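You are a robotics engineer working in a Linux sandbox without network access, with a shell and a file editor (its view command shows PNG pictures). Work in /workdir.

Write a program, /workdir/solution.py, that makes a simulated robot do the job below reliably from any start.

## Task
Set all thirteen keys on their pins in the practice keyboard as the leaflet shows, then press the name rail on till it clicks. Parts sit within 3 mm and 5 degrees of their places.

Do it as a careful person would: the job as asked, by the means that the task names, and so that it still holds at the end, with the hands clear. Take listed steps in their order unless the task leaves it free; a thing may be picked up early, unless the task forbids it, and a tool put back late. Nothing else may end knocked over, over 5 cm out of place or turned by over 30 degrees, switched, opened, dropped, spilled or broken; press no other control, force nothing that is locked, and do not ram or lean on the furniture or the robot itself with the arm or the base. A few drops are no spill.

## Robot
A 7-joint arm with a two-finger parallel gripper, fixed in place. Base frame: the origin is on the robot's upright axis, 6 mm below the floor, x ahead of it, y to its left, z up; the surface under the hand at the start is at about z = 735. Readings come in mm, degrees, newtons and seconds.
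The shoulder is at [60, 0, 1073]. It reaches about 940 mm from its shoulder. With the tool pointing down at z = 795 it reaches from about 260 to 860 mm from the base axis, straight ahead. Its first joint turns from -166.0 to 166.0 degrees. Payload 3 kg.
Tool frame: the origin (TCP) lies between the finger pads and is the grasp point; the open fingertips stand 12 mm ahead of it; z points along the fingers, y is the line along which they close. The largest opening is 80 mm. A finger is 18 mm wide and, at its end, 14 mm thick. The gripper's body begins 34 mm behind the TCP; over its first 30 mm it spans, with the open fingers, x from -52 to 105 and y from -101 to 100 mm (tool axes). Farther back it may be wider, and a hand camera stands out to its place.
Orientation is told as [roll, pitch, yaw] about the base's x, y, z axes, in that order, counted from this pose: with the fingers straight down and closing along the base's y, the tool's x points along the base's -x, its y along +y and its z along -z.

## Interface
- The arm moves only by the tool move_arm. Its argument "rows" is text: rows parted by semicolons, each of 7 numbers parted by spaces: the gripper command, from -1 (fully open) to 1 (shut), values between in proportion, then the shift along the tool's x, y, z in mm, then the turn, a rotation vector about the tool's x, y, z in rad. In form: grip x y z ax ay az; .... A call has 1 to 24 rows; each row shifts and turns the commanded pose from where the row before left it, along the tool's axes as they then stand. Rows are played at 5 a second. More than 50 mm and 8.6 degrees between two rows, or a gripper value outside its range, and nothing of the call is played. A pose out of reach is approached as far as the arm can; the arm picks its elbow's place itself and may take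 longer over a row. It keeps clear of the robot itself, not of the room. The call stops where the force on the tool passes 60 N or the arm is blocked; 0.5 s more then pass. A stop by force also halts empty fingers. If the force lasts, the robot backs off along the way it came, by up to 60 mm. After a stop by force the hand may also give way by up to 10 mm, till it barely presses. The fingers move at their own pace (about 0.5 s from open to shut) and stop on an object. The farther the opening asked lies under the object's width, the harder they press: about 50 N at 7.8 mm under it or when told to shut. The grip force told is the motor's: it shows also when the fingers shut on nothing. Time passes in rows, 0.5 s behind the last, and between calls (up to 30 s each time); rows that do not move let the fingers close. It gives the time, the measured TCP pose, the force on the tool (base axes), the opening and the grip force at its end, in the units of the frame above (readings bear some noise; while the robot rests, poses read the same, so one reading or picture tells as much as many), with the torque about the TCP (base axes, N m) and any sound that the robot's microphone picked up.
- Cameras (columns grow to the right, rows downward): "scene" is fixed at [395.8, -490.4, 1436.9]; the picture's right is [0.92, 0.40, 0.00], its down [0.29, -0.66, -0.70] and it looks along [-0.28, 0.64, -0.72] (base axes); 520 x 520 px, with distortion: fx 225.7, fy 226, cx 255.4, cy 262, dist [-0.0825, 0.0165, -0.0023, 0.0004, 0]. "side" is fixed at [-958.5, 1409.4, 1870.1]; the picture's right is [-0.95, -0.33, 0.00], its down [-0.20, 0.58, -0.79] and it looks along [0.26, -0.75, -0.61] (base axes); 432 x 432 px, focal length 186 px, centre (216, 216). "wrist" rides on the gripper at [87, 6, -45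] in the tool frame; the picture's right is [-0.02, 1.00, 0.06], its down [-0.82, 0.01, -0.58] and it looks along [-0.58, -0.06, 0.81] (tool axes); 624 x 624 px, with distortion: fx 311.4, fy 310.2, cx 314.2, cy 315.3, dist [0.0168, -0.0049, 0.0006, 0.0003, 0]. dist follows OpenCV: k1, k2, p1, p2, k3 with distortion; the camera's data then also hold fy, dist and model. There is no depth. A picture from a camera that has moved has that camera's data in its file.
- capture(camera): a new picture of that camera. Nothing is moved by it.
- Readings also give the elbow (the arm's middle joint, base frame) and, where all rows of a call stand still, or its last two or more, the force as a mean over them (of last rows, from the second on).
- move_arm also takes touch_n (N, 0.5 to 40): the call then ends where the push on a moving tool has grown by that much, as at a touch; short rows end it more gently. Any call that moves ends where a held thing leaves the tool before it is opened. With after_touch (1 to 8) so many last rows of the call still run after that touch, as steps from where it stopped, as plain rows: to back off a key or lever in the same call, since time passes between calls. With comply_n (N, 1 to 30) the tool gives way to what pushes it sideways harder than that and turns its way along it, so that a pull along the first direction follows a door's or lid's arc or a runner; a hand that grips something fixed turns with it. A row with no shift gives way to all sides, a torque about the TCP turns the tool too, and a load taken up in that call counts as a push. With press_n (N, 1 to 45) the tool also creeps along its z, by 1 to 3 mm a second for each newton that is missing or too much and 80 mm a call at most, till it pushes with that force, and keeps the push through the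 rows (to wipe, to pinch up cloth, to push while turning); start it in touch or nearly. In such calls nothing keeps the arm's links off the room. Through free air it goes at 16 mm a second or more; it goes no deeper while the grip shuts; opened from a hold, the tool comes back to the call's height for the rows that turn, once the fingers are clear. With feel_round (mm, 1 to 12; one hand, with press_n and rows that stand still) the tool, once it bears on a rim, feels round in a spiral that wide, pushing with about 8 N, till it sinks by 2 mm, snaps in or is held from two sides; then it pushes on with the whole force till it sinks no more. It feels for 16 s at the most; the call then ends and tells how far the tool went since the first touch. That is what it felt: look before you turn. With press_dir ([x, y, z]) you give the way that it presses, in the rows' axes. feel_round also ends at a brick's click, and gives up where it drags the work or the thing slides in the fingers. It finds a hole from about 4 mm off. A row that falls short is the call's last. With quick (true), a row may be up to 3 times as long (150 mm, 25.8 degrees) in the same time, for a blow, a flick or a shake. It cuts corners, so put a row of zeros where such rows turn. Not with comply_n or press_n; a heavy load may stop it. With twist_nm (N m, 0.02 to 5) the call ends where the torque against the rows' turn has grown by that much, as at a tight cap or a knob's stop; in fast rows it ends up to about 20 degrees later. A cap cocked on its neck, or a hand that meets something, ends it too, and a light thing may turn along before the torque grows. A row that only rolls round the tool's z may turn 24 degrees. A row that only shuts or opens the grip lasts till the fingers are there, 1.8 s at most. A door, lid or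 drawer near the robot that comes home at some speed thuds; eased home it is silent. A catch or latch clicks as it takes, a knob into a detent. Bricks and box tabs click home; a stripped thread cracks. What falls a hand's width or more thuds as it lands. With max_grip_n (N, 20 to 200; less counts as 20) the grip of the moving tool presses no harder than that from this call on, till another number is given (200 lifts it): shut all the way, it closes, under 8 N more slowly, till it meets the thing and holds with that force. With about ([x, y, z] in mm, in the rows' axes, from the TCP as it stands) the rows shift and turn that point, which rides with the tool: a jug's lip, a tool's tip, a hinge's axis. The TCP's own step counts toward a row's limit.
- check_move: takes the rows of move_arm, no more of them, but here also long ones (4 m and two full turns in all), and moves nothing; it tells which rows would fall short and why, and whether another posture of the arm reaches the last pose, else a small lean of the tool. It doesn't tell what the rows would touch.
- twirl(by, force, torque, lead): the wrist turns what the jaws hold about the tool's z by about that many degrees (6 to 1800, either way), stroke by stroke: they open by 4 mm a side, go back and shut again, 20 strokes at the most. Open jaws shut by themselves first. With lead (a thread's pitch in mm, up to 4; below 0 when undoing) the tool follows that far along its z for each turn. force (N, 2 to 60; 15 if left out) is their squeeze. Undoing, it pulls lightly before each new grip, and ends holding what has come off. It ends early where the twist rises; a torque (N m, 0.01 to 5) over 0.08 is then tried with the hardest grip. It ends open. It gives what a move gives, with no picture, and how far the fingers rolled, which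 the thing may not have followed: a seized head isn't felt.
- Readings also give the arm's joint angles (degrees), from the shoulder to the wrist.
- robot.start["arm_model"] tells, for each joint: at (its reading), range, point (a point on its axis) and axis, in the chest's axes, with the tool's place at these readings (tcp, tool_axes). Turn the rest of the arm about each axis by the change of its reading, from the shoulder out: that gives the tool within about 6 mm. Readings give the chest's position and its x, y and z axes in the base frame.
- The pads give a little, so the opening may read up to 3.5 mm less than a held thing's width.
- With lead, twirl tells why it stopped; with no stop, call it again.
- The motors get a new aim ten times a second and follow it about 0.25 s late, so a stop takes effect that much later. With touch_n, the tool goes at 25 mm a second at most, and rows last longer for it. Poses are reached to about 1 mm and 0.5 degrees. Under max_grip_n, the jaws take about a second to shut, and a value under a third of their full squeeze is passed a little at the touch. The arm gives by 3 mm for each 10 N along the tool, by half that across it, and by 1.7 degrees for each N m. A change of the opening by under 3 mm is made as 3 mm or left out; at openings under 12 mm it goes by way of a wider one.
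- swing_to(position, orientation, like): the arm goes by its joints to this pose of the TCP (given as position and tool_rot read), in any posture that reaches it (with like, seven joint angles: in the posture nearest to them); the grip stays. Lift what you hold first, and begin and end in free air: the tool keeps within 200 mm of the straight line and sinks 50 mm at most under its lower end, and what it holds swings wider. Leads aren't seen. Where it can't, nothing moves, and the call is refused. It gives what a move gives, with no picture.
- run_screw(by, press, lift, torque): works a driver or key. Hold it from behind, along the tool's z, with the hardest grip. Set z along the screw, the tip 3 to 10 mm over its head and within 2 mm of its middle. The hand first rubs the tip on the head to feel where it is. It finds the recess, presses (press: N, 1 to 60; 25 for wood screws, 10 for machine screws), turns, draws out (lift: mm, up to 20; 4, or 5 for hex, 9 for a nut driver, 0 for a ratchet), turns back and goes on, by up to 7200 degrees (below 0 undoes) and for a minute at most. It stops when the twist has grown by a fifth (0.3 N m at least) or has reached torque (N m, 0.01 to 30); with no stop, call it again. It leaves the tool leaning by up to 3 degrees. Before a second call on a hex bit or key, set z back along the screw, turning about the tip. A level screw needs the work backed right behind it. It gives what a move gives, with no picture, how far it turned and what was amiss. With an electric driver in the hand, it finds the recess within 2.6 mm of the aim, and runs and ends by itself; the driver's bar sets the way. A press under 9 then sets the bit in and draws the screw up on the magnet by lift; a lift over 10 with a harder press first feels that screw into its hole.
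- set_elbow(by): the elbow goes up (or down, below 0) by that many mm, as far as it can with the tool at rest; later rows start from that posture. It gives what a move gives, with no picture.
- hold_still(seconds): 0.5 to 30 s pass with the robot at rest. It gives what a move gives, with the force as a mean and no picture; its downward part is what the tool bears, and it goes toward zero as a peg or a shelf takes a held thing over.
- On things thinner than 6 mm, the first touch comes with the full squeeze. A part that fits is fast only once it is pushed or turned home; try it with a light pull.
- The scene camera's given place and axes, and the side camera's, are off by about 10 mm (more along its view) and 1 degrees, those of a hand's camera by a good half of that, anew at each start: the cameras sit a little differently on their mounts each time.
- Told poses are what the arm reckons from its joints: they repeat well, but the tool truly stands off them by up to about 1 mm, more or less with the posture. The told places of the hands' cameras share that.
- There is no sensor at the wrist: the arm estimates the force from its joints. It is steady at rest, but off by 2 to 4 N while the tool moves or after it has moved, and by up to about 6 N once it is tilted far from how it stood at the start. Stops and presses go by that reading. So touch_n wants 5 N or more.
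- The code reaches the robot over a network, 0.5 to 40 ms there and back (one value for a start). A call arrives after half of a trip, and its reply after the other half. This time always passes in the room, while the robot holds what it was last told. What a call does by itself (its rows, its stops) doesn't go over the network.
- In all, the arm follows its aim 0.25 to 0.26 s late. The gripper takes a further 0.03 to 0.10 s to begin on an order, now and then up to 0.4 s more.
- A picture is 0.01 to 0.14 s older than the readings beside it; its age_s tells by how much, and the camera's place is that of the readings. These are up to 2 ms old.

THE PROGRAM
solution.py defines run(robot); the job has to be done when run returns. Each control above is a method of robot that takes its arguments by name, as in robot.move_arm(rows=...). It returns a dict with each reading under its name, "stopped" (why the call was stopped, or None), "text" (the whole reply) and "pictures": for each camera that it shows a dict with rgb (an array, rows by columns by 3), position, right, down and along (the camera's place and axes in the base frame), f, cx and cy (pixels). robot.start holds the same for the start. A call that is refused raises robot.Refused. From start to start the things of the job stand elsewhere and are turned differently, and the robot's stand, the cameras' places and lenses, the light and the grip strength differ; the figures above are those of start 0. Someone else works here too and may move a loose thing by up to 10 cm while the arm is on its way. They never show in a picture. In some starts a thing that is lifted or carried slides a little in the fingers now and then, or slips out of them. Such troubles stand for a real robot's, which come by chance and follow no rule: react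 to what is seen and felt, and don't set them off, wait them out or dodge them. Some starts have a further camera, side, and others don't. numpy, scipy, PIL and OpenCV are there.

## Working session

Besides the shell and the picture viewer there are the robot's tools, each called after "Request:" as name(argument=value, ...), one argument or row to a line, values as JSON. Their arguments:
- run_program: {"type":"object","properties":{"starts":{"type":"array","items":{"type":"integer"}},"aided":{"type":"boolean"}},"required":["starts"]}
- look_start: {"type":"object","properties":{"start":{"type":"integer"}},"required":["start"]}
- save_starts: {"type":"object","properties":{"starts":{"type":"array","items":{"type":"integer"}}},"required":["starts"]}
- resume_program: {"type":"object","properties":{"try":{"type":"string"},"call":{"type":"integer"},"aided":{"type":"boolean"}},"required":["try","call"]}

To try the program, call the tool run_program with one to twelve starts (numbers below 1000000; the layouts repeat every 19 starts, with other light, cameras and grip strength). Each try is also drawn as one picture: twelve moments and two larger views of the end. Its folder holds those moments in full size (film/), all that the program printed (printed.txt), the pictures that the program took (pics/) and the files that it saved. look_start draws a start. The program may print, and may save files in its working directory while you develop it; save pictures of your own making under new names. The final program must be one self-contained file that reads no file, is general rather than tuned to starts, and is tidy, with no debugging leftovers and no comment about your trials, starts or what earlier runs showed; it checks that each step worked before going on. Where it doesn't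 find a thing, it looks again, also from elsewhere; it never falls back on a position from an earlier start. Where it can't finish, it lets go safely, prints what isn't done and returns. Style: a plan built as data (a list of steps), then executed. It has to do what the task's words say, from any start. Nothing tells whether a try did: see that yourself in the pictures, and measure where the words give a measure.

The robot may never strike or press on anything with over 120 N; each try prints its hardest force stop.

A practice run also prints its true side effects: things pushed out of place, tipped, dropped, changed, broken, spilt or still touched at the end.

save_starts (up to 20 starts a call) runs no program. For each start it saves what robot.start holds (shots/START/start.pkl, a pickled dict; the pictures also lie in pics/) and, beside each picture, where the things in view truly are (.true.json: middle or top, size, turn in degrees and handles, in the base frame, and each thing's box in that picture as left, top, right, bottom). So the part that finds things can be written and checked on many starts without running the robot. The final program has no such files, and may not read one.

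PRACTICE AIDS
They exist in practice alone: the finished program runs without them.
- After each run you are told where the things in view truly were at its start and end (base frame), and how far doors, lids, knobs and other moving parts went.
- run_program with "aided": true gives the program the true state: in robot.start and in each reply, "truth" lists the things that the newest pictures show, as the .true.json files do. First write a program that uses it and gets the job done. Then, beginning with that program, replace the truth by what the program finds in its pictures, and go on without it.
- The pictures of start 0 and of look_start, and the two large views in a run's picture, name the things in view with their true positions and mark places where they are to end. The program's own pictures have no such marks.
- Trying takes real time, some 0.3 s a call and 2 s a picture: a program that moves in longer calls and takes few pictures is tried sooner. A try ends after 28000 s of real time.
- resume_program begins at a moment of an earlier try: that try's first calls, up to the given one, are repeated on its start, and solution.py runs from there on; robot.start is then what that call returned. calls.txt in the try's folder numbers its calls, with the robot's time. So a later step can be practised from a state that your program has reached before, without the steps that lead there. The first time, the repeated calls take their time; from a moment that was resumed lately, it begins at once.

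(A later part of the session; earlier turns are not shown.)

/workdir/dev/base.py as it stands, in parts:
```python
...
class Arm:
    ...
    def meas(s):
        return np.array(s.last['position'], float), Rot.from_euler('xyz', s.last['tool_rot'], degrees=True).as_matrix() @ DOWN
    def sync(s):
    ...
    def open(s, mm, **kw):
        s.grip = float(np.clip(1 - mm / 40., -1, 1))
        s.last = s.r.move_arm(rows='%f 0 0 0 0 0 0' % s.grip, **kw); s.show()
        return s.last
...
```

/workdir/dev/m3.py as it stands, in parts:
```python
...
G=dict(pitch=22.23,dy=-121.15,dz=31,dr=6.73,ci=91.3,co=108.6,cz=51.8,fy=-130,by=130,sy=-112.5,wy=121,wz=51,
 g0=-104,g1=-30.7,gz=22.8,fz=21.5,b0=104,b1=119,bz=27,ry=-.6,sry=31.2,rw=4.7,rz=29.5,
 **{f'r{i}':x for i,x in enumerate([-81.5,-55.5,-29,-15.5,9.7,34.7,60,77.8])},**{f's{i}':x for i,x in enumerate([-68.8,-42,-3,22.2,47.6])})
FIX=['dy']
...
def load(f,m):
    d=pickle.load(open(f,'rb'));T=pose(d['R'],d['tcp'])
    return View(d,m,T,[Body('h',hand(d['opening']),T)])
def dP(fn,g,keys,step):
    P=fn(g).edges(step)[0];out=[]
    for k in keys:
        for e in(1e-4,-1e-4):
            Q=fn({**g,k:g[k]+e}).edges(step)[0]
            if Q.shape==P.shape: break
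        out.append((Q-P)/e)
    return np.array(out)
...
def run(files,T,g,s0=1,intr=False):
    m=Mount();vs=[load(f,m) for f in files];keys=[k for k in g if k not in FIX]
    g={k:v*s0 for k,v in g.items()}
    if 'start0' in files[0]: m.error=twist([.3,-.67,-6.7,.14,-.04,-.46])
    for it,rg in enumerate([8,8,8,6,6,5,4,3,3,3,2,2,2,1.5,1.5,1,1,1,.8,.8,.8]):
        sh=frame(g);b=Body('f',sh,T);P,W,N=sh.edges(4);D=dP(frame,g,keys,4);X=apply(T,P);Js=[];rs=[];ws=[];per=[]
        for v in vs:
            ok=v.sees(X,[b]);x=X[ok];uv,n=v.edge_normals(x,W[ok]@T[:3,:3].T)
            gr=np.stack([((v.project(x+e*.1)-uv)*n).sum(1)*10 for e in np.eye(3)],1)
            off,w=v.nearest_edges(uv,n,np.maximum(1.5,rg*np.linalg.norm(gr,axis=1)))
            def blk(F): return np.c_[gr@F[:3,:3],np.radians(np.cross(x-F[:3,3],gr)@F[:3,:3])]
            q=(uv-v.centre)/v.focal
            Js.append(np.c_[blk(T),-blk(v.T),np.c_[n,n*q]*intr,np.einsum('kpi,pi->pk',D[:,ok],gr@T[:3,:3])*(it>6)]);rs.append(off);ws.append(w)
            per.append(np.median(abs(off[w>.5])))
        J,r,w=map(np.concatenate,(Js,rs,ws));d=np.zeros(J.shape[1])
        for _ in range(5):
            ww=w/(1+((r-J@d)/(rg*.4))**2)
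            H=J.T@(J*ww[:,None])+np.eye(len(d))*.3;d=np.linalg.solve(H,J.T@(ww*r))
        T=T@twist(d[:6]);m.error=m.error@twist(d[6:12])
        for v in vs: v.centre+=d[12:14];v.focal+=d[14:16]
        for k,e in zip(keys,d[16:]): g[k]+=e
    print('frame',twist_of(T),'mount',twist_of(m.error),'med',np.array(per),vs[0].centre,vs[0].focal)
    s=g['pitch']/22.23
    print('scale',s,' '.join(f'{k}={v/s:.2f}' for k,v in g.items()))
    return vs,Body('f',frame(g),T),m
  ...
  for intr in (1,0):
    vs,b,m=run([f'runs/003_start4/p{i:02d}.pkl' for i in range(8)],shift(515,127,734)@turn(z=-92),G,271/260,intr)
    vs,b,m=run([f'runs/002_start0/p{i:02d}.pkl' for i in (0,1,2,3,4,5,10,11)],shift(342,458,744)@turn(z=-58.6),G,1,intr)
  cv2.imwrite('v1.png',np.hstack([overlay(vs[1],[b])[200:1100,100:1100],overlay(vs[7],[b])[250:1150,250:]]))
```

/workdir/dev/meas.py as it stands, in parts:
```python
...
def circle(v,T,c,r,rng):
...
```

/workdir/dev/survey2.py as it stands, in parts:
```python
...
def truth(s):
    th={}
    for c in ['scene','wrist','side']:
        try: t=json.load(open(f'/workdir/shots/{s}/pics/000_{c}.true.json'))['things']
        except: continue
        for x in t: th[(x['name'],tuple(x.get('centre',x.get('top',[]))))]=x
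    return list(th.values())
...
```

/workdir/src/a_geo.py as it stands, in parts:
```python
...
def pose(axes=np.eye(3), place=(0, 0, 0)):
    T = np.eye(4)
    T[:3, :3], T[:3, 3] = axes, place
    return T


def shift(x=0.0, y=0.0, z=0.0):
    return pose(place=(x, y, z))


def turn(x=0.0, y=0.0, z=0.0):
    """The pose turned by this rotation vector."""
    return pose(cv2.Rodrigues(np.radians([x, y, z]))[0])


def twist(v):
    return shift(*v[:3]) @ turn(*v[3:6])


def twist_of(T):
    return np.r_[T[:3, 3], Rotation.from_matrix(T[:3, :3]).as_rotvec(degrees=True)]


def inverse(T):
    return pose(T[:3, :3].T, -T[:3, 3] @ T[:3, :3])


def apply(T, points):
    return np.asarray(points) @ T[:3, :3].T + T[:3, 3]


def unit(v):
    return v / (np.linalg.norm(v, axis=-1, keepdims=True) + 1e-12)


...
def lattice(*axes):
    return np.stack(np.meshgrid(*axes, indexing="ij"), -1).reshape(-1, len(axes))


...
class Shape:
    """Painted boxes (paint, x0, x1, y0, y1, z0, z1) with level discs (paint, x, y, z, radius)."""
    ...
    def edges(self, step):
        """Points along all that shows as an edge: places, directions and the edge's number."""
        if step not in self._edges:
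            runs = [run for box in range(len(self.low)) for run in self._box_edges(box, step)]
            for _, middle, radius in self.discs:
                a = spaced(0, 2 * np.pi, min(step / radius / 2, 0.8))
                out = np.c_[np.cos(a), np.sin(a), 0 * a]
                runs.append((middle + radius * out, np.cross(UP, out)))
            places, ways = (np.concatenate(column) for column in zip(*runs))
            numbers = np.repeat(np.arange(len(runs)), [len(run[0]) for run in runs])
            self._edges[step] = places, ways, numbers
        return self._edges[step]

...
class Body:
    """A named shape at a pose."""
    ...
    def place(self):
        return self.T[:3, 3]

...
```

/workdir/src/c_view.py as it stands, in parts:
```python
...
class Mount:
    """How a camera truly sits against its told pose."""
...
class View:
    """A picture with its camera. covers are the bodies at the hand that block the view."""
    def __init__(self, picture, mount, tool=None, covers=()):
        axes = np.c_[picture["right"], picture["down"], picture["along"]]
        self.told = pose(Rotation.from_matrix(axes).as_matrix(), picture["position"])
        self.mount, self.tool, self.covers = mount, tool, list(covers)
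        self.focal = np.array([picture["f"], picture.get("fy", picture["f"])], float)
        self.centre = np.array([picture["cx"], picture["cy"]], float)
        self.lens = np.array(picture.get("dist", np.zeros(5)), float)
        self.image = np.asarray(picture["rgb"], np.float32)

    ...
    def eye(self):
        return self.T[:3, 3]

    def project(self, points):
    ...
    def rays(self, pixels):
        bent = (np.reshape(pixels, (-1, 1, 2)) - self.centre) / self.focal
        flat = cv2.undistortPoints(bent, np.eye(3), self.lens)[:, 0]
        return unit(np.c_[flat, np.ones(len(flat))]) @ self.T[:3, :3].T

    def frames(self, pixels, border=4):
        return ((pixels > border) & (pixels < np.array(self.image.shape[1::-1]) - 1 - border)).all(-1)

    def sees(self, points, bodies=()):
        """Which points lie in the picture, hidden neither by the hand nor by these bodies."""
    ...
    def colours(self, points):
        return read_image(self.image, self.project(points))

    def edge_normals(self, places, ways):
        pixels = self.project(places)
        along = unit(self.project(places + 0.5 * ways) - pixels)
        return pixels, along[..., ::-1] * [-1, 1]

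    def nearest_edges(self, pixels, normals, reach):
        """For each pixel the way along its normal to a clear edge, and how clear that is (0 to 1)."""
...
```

View /workdir/v1.png

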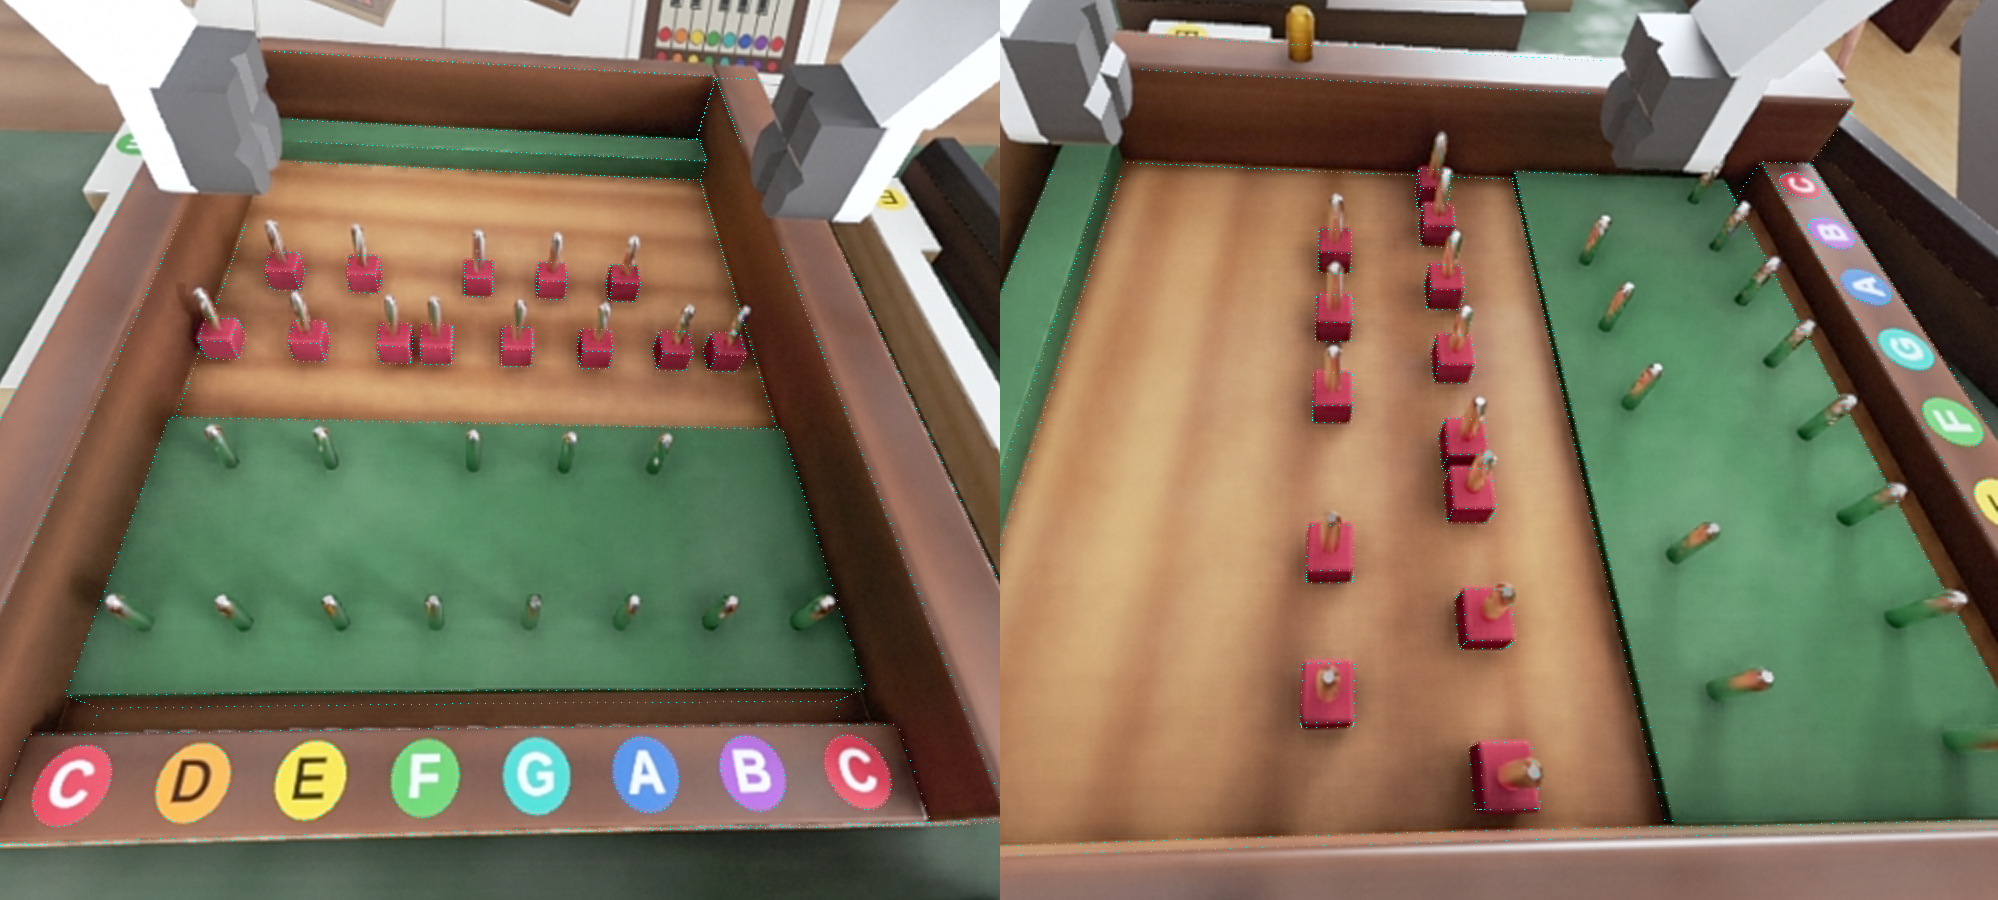

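```bash
cd /workdir; sed -i 's/self.centre = np.array(\[picture\["cx"\], picture\["cy"\]\], float)/self.centre = np.array([picture["cx"], picture["cy"]], float) - 0.5/' src/c_view.py
cat > dev/m4.py <<'E'
import sys;sys.path.insert(0,'dev')
import m3
from m3 import *
from survey2 import truth
G.update(ci=89.9,dy=-121.56,dz=30.4,cz=52,wz=52,by=130.5,fy=-130.5,wy=119.7,b0=100.2,b1=115.4,bz=28.3,rz=28.3,fz=19.7,gz=22.6,sry=30.3,ry=-.9);FIX.append('dz')
def fitp(vs,fn,g,Ts,s,fix=()):
    keys=[k for k in g if k not in fix];g={k:v*s for k,v in g.items()};nb=len(Ts)
    for it,rg in enumerate([4,4,3,3,2,2,2,1.5,1.5,1,1,1,.8,.8]):
        Js=[];rs=[];ws=[]
        bs=[Body('f',fn(g,i),T) for i,T in enumerate(Ts)]
        for i,b in enumerate(bs):
          T=b.T;P,W,N=b.shape.edges(4);D=dP(lambda g:fn(g,i),g,keys,4);X=apply(T,P)
          for v in vs:
            ok=v.sees(X,bs+[FB])&(np.linalg.norm(X-v.eye,axis=1)<340);x=X[ok]
            if ok.sum()<5: continue
            uv,n=v.edge_normals(x,W[ok]@T[:3,:3].T)
            gr=np.stack([((v.project(x+e*.1)-uv)*n).sum(1)*10 for e in np.eye(3)],1)
            off,w=v.nearest_edges(uv,n,np.maximum(1.5,rg*np.linalg.norm(gr,axis=1)))
            B=np.zeros((len(x),6*nb));B[:,6*i:6*i+6]=np.c_[gr@T[:3,:3],np.radians(np.cross(x-T[:3,3],gr)@T[:3,:3])]
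            Js.append(np.c_[B,np.einsum('kpi,pi->pk',D[:,ok],gr@T[:3,:3])*(it>3)]);rs.append(off);ws.append(w)
        J,r,w=map(np.concatenate,(Js,rs,ws));d=np.zeros(J.shape[1])
        for _ in range(5):
            ww=w/(1+((r-J@d)/(rg*.4))**2)
            H=J.T@(J*ww[:,None])+np.eye(len(d))*.5;d=np.linalg.solve(H,J.T@(ww*r))
        Ts=[T@twist(d[6*i:6*i+6]) for i,T in enumerate(Ts)]
        for k,e in zip(keys,d[6*nb:]): g[k]+=e
    print(' '.join(f'{k}={v/s:.2f}' for k,v in g.items()),'z',np.array([(T[2,3]-FB.T[2,3])/s for T in Ts]))
    return [Body('f',fn(g,i),T) for i,T in enumerate(Ts)]
NM=['red','orange','yellow','green','teal','blue','purple','wide red']
TX=[-86.82,-58.75,-30.68,-16.89,10.04,36.96,63.89,82.25];TW=[14.37]*3+[13.225]*4+[23.5]
def white(g,i):
    i=IDX[i];o=(TX[i]-(i-3.5)*23.5)*S;w=TW[i]*S/2-g['gap'];h=11.75*S-g['gap'];L=g['L'];H=g['H'];p=H-g['pl']
    return Shape([('w',-h,h,-L,g['st'],p,H),('w',o-w,o+w,g['st'],g['we'],p,H),('w',-h,h,-L,-L+g['fp'],-H,p),('t',-h,h,-L+g['fp'],g['st'],-H,p),('t',o-w,o+w,g['st'],g['we'],-H,p),('t',o-w,o+w,g['we'],L,-H,g['tz'])],[('d',0,g['dy'],H+.1,g['dr']),('l',o,g['ly'],g['tz']+.1,g['lr'])])
def sharp(g,i):
    return Shape([('b',-g['w'],g['w'],-g['L'],g['L'],-g['H'],g['tz']),('k',-g['cw'],g['cw'],g['c0'],g['c1'],g['tz'],g['H'])],[('l',0,g['ly'],g['tz']+.1,g['lr'])])
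def rail(g,i): return Shape([('b',-g['L'],g['L'],-g['w'],g['w'],-g['H'],g['H'])])
for st,files,T0,s0,more in((0,[f'runs/002_start0/p{i:02d}.pkl' for i in (0,1,2,3,4,5,10,11)],shift(342,458,744)@turn(z=-58.6),1,['runs/002_start0/p06.pkl']),(4,[f'runs/003_start4/p{i:02d}.pkl' for i in range(8)],shift(515,127,734)@turn(z=-92),1.038,[f'runs/003_start4/p{i:02d}.pkl' for i in (8,9,10,11,15,19)]+['runs/004_start4/shut.pkl'])):
    vs,FB,m=run(files,T0,G,s0,0);vs+=[load(f,m) for f in more];S=FB.shape.discs[7][1][0]/82.25;print('S',S)
    th=truth(st);tp=lambda t:shift(*t['centre'])@turn(z=t['yaw'])
    W=[t for t in th if 'dot' in t['name'] and not t['tilt']];IDX=[NM.index(t['name'][:-8]) for t in W]
    wb=fitp(vs,white,dict(gap=.5,L=120,H=11,pl=2,st=-70,we=28,fp=1.5,tz=9.5,dy=-104,dr=8.5,ly=108,lr=4),[tp(t) for t in W],S)
    sb=fitp(vs,sharp,dict(w=5.8,L=94,H=17,tz=4,cw=5.4,c0=-93.7,c1=-2,ly=82,lr=4),[tp(t) for t in th if 'sharp' in t['name']],S)
    rb=fitp(vs,rail,dict(w=11,L=115,H=14),[tp(t)@turn(x=90) for t in th if 'rail' in t['name']],S)
    if st==0: v0,F0,S0=vs,FB,S
def ortho(v,T,s,x0,x1,y0,y1,k):
    P=lattice(np.arange(y1,y0,-1/k),np.arange(x0,x1,1/k))[:,::-1];n=len(np.arange(x0,x1,1/k))
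    im=v.colours(apply(T,np.c_[P*s,0*P[:,0]])).reshape(-1,n,3)
    im=np.ascontiguousarray((255*(im[:,:,::-1]/im.max())**.5).astype('u1'))
    for x in range(int(np.ceil(x0/10)*10),int(x1),10):
        for y in range(int(np.ceil(y0/5)*5),int(y1),5): cv2.circle(im,(int((x-x0)*k),int((y1-y)*k)),1,(255,0,0),-1)
        cv2.putText(im,str(x),(int((x-x0)*k)-8,10),0,.4,(0,0,255))
    for y in range(int(np.ceil(y0/5)*5),int(y1),5): cv2.putText(im,str(y),(0,int((y1-y)*k)+3),0,.4,(0,0,255))
    return im
rows=[ortho(v0[4],F0.T@shift(z=41.5*S0),S0,-125,125,-100,-86,7),ortho(v0[4],F0.T@shift(z=41.5*S0),S0,-125,125,-55,-41,7),ortho(v0[4],F0.T@shift(z=45.5*S0),S0,-125,125,-7,7,7),ortho(v0[3],F0.T@shift(z=70*S0),S0,-125,125,36,52,7)]
v4=[load(f'runs/004_start4/p{i:02d}.pkl',m) for i in (7,8,9)]+[load(f'runs/003_start4/p{i:02d}.pkl',m) for i in (11,12,13,15,16,17)]
IDX=[4]
ra=v4[6].rays([[312,312]]);best=None
for yaw in(-82,):
  k=fitp(v4,white,dict(gap=.5,L=120,H=11,pl=2,st=-70,we=28,fp=1.5,tz=9.5,dy=-104,dr=8.5,ly=108,lr=4),[shift(528,-346,734)@turn(z=yaw)@turn(x=-1.5)@turn(y=90)],S)[0]
U=pose(np.array([[0,1,0],[1,0,0],[0,0,-1.]]))
rows+=[ortho(v,k.T@shift(z=-11*S)@U,S,-125,125,-13,13,7) for v in v4[:3]]
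v5=[load(f'runs/004_start4/p{i:02d}.pkl',m) for i in (2,3,4,5)]
k=fitp(v5,sharp,dict(w=5.8,L=94,H=17,tz=4,cw=5.4,c0=-93.7,c1=-2,ly=82,lr=4),[shift(337,302,740)@turn(z=-175)@turn(y=90)],S)[0]
rows+=[ortho(v,k.T@shift(z=-17*S)@U,S,-125,125,-8,8,7) for v in v5[1:3]]
cv2.imwrite('v1.png',np.vstack(rows))
E
python3 dev/m4.py
```

```text
frame [342.99 457.97 744.19  -0.03  -0.04 -58.55] mount [ 0.03 -0.77 -5.77  0.18 -0.1  -0.56] med [0.2  0.24 0.31 0.2  0.35 0.22 0.34 0.43] [313.7 314.8] [311.4 310.2]
scale 0.9971036659715328 pitch=22.23 dy=-121.91 dz=30.49 dr=6.67 ci=89.90 co=108.70 cz=52.06 fy=-130.90 by=129.52 sy=-113.23 wy=118.97 wz=53.02 g0=-104.39 g1=-30.84 gz=22.64 fz=19.55 b0=99.60 b1=115.12 bz=28.47 ry=-1.31 sry=29.99 rw=4.78 rz=27.84 r0=-82.09 r1=-55.63 r2=-28.85 r3=-15.91 r4=9.59 r5=34.85 r6=60.33 r7=77.58 s0=-69.00 s1=-42.34 s2=-3.11 s3=22.25 s4=47.68
S 0.9432176380658371
gap=0.38 L=119.96 H=10.65 pl=0.07 st=-69.80 we=27.89 fp=0.21 tz=10.93 dy=-103.90 dr=8.70 ly=107.94 lr=3.71 z [11.03 11.88 11.12 11.18 10.75 11.35  8.06 11.44]
w=6.02 L=93.98 H=17.08 tz=4.99 cw=5.55 c0=-90.13 c1=-0.15 ly=81.99 lr=3.83 z [17.1  17.14 16.39 16.4  17.21]
w=11.08 L=113.99 H=13.83 z [11.66]
frame [515.46 127.04 734.26  -0.01  -0.02 -92.24] mount [-3.71  1.51 -2.46  0.04  0.33  0.29] med [0.23 0.27 0.19 0.23 0.22 0.25 0.27 0.27] [299.8 318. ] [314.  313.9]
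scale 1.0374392735336557 pitch=22.23 dy=-121.63 dz=30.42 dr=6.64 ci=89.92 co=108.65 cz=52.24 fy=-130.71 by=130.20 sy=-112.97 wy=119.65 wz=52.84 g0=-104.04 g1=-30.48 gz=22.46 fz=19.71 b0=99.78 b1=115.22 bz=28.54 ry=-0.94 sry=30.27 rw=4.81 rz=27.84 r0=-82.34 r1=-55.45 r2=-28.76 r3=-15.90 r4=9.79 r5=35.04 r6=60.48 r7=77.70 s0=-68.73 s1=-42.20 s2=-2.95 s3=22.52 s4=47.62
S 0.981373406410773
gap=0.50 L=120.12 H=10.84 pl=0.07 st=-69.58 we=27.97 fp=0.12 tz=11.13 dy=-103.63 dr=8.86 ly=107.97 lr=3.88 z [10.96 11.25 11.08 11.39 11.55 12.69 14.25]
w=6.01 L=93.53 H=16.86 tz=5.29 cw=5.73 c0=-93.50 c1=-0.84 ly=81.44 lr=3.93 z [17.18 16.85 18.29 17.64 15.84]
w=10.70 L=115.13 H=13.92 z [11.41]
gap=0.63 L=119.96 H=11.07 pl=1.78 st=-70.13 we=28.06 fp=-0.69 tz=11.15 dy=-103.76 dr=8.83 ly=106.03 lr=4.58 z [-0.36]
w=6.24 L=95.24 H=17.01 tz=5.14 cw=5.01 c0=-93.12 c1=-1.51 ly=82.00 lr=4.00 z [4.7]
```

View /workdir/v1.png

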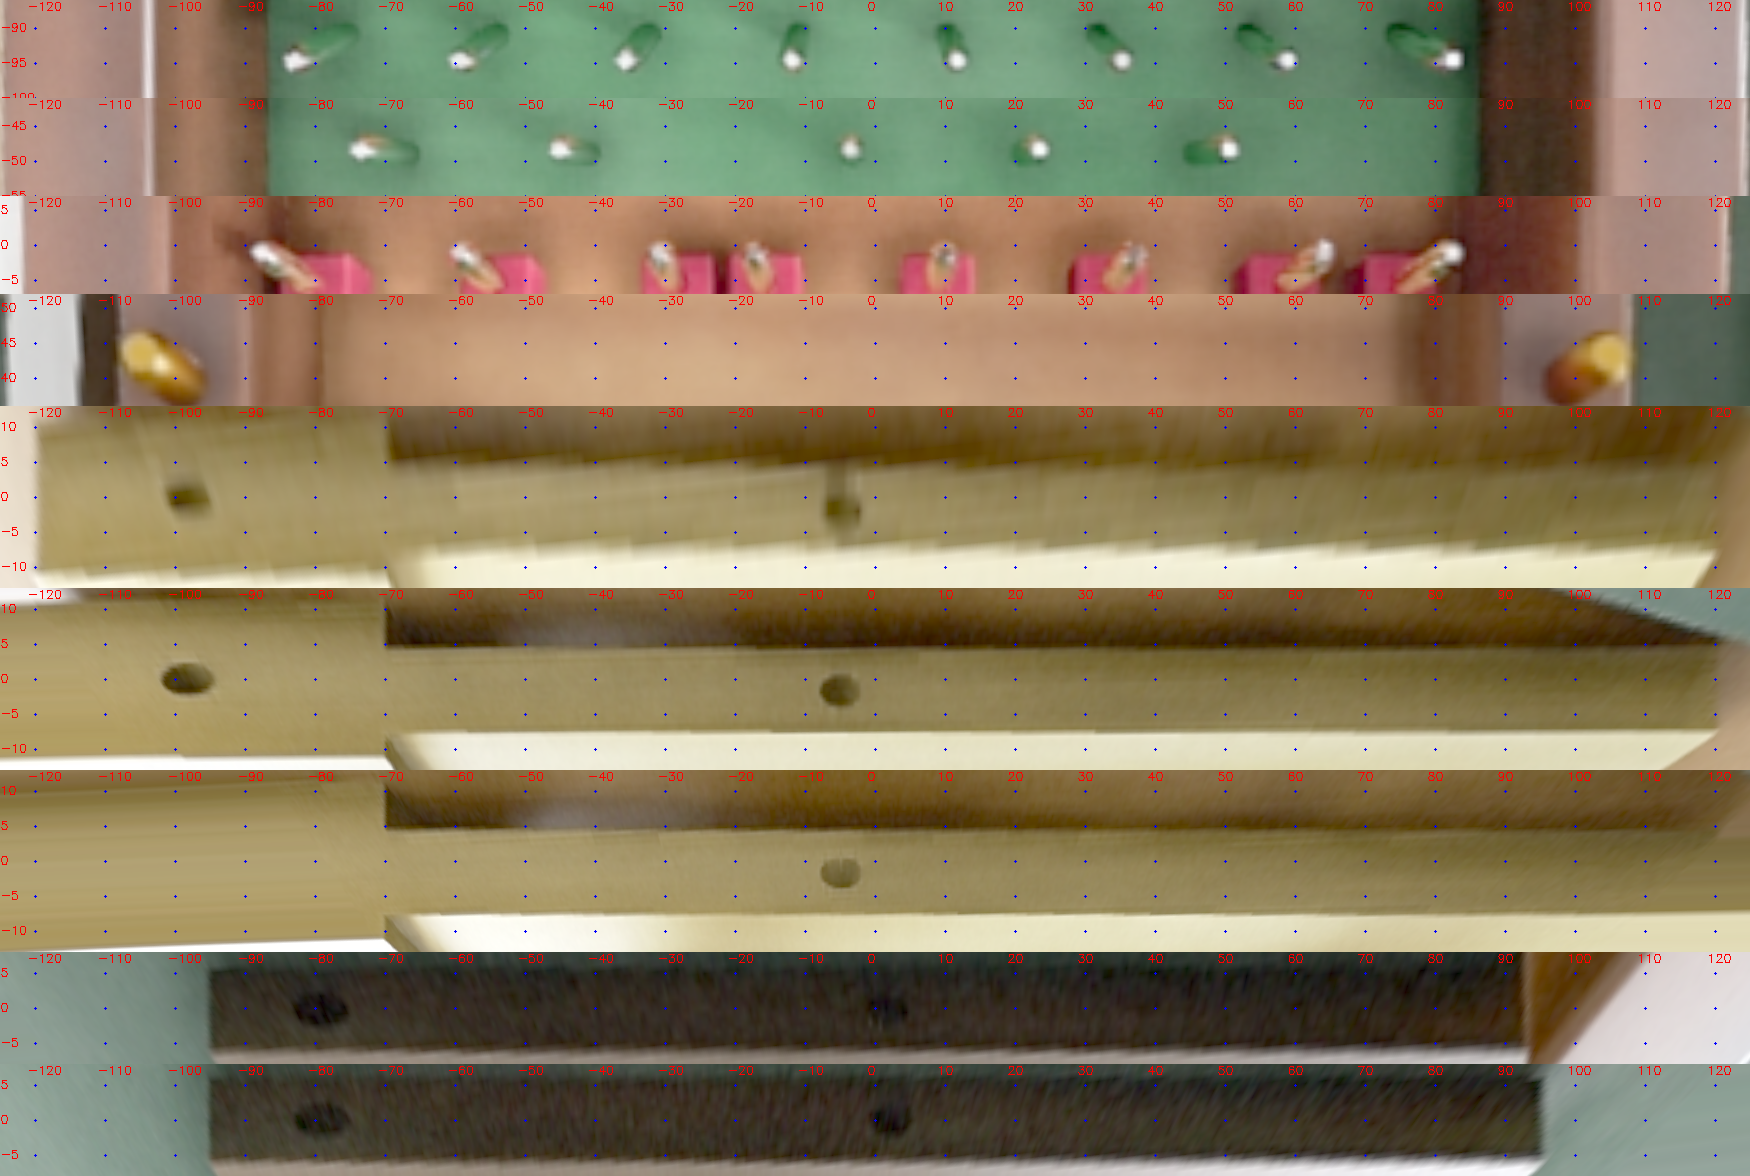

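```bash
cd /workdir; cat > src/b_kit.py <<'E'


# ---------------------------------------------------------------- the kit, at a key pitch of 23.5

PITCH = 23.5
NATURALS = ["C", "D", "E", "F", "G", "A", "B", "high C"]
SHARPS = ["C sharp", "D sharp", "F sharp", "G sharp", "A sharp"]
HEAD_X = (np.arange(8) - 3.5) * PITCH
TAIL_X = [-86.82, -58.75, -30.68, -16.89, 10.04, 36.96, 63.89, 82.25]
TAIL_WIDTH = [13.37] * 3 + [12.23] * 4 + [22.5]
SHARP_X = [-72.78, -44.72, -3.43, 23.5, 50.43]
DOT_ROW_Y, DOT_ROW_Z = -128.5, 32.2
DOT_COLOURS = np.array([(215, 45, 60), (235, 150, 45), (235, 215, 50), (65, 175, 80),
                        (60, 200, 195), (45, 105, 210), (150, 75, 205), (215, 45, 60)], float)
BOARD_THICKNESS = 9.0


def frame_shape(scale):
    boxes = [("base", -115, 115, -138, 138, 0, 12),
             ("cheek", -115, -95, -138, 138, 12, 55), ("cheek", 95, 115, -138, 138, 12, 55),
             ("strip", -95, 95, -138, -119.3, 12, 32), ("back", -95, 95, 126.3, 138, 12, 55.9),
             ("felt", -95, 95, -110, -32.2, 12, 23.9), ("floor", -95, 95, -32.2, 105.7, 12, 20.8),
             ("felt", -95, 95, 105.7, 122, 12, 30)]
    for x, y in [(x, -1) for x in TAIL_X] + [(x, 32) for x in SHARP_X]:
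        boxes.append(("red", x - 5.05, x + 5.05, y - 5.05, y + 5.05, 20.8, 29.5))
    boxes += [("peg", x - 4, x + 4, 39, 47, 55, 70) for x in (-105, 105)]
    return Shape(boxes, [("dot", x, DOT_ROW_Y, DOT_ROW_Z, 7.03) for x in HEAD_X], scale)


def natural_shape(number, scale):
    middle = TAIL_X[number] - HEAD_X[number]
    left, right = middle - TAIL_WIDTH[number] / 2, middle + TAIL_WIDTH[number] / 2
    boxes = [("ivory", -11.25, 11.25, -120, -70, -11, 11), ("ivory", left, right, -70, 28, -11, 11),
             ("wood", left, right, 28, 120, -11, 11)]
    return Shape(boxes, [("dot", 0, -103.9, 11.2, 8.8), ("lead", middle, 108, 11.2, 3.9)], scale)


def sharp_shape(scale):
    boxes = [("brown", -6, 6, -94, 94, -17, 5), ("black", -5.6, 5.6, -93.7, -0.5, 5, 17)]
    return Shape(boxes, [("lead", 0, 82, 5.2, 3.9)], scale)


def part_shapes(scale):
    """All parts have their length along y and their top towards z; the rail's name faces x."""
    shapes = {name: natural_shape(number, scale) for number, name in enumerate(NATURALS)}
    shapes["sharp"] = sharp_shape(scale)
    shapes["rail"] = Shape([("mahogany", -11, 11, -115, 115, -14, 14)], scale=scale)
    return shapes


def seat_of(place, scale):
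    """The pose in the frame of the part that belongs at this place."""
    if place in NATURALS:
        return shift(*scale * np.array([HEAD_X[NATURALS.index(place)], 4, 41]))
    if place in SHARPS:
        return shift(*scale * np.array([SHARP_X[SHARPS.index(place)], 30, 47]))
    return shift(0, 43 * scale, 69 * scale) @ turn(z=-90)


# ---------------------------------------------------------------- the hand

FINGERTIP = 12.0
POINTING_DOWN = turn(y=180)


def hand_shape(opening):
    boxes = [("palm", -24, 24, -103, 103, -50, -34), ("palm", -33, 33, -104, 104, -125, -50)]
    for side in (-1, 1):
        for half, inner, outer, near, far in ((9, 0, 14.5, -5, FINGERTIP), (9.5, 7, 19, -10, -5),
                                              (10, 10, 23, -15, -10), (11, 2, 27, -34, -15)):
            boxes.append(("finger", -half, half, side * (opening / 2 + inner),
                          side * (opening / 2 + outer), near, far))
    return Shape(boxes)
E
sed -i 's/runs = \[run for box in range(len(self.low)) for run in self._box_edges(box, step)\]/runs = [run for box, paint in enumerate(self.paints) if paint != "peg"\n                    for run in self._box_edges(box, step)]/' src/a_geo.py
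cat > dev/lib.py <<'E'
import pickle,sys,glob,time,json
sys.path.insert(0,'/workdir/dev')
for f in sorted(glob.glob('/workdir/src/*.py')): exec(compile(open(f).read(),f,'exec'))
from survey2 import truth
np.set_printoptions(suppress=True,precision=2,linewidth=170)
def overlay(v,bodies,k=2,step=2,flip=True,col=(255,255,0),gam=.7,others=()):
    im=cv2.resize((255*(v.image[:,:,::-1]/255)**gam).astype('u1'),None,fx=k,fy=k,interpolation=cv2.INTER_CUBIC)
    for b in bodies:
        P=apply(b.T,b.shape.edges(step)[0]);P=P[v.sees(P,list(bodies)+list(others))]
        for u in v.project(P):
            x,y=((u+.5)*k-.5).round().astype(int);im[y,x]=col
    return np.ascontiguousarray(im[::-1,::-1] if flip else im)
def tool_of(d): return pose(Rotation.from_euler('xyz',d['tool_rot'],degrees=True).as_matrix(),d['position'])@POINTING_DOWN
def tile(ims,cols,out='/workdir/v1.png'):
    ims=list(ims)
    while len(ims)%cols: ims.append(ims[0]*0)
    cv2.imwrite(out,np.vstack([np.hstack(ims[i:i+cols]) for i in range(0,len(ims),cols)]))
E
cat > dev/t1.py <<'E'
exec(open('/workdir/dev/lib.py').read())
L=[];M=[]
for s in range(100):
    d=pickle.load(open(f'shots/{s}/start.pkl','rb'));T=tool_of(d);v=View(d['pictures']['scene'],Mount())
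    w=View(d['pictures']['wrist'],Mount());M.append(np.r_[twist_of(inverse(T)@w.T@inverse(turn(y=-35)@turn(z=90))),w.focal[0],w.lens[0]])
    c=apply(T,[0,0,-60]);e=apply(inverse(T),v.eye)
    if v.frames(v.project(c),50): L.append((np.linalg.norm(e)/v.focal[0]/max(.1,abs(unit(e)[1]))**2,s,v,T,c))
M=np.array(M);print(M.min(0),M.max(0),M.mean(0))
ims=[]
for _,s,v,T,c in sorted(L,key=lambda l:l[0])[:6]:
    k=4;im=overlay(v,[Body('h',hand_shape(80),T)],k,1,False,(0,0,255),1.8);u=(v.project(c)*k).astype(int)
    ims.append(cv2.getRectSubPix(im,(560,560),tuple(map(float,u))))
tile(ims,3)
E
python3 dev/t1.py
```

```text
[ 82.3   -6.9  -48.8   -5.7   -4.1   -6.24 241.6   -0.03] [ 96.12   6.1  -37.4    6.03   5.68   6.84 345.3    0.05] [ 88.67   0.76 -45.22  -0.02   0.64  -0.23 290.22   0.01]
```

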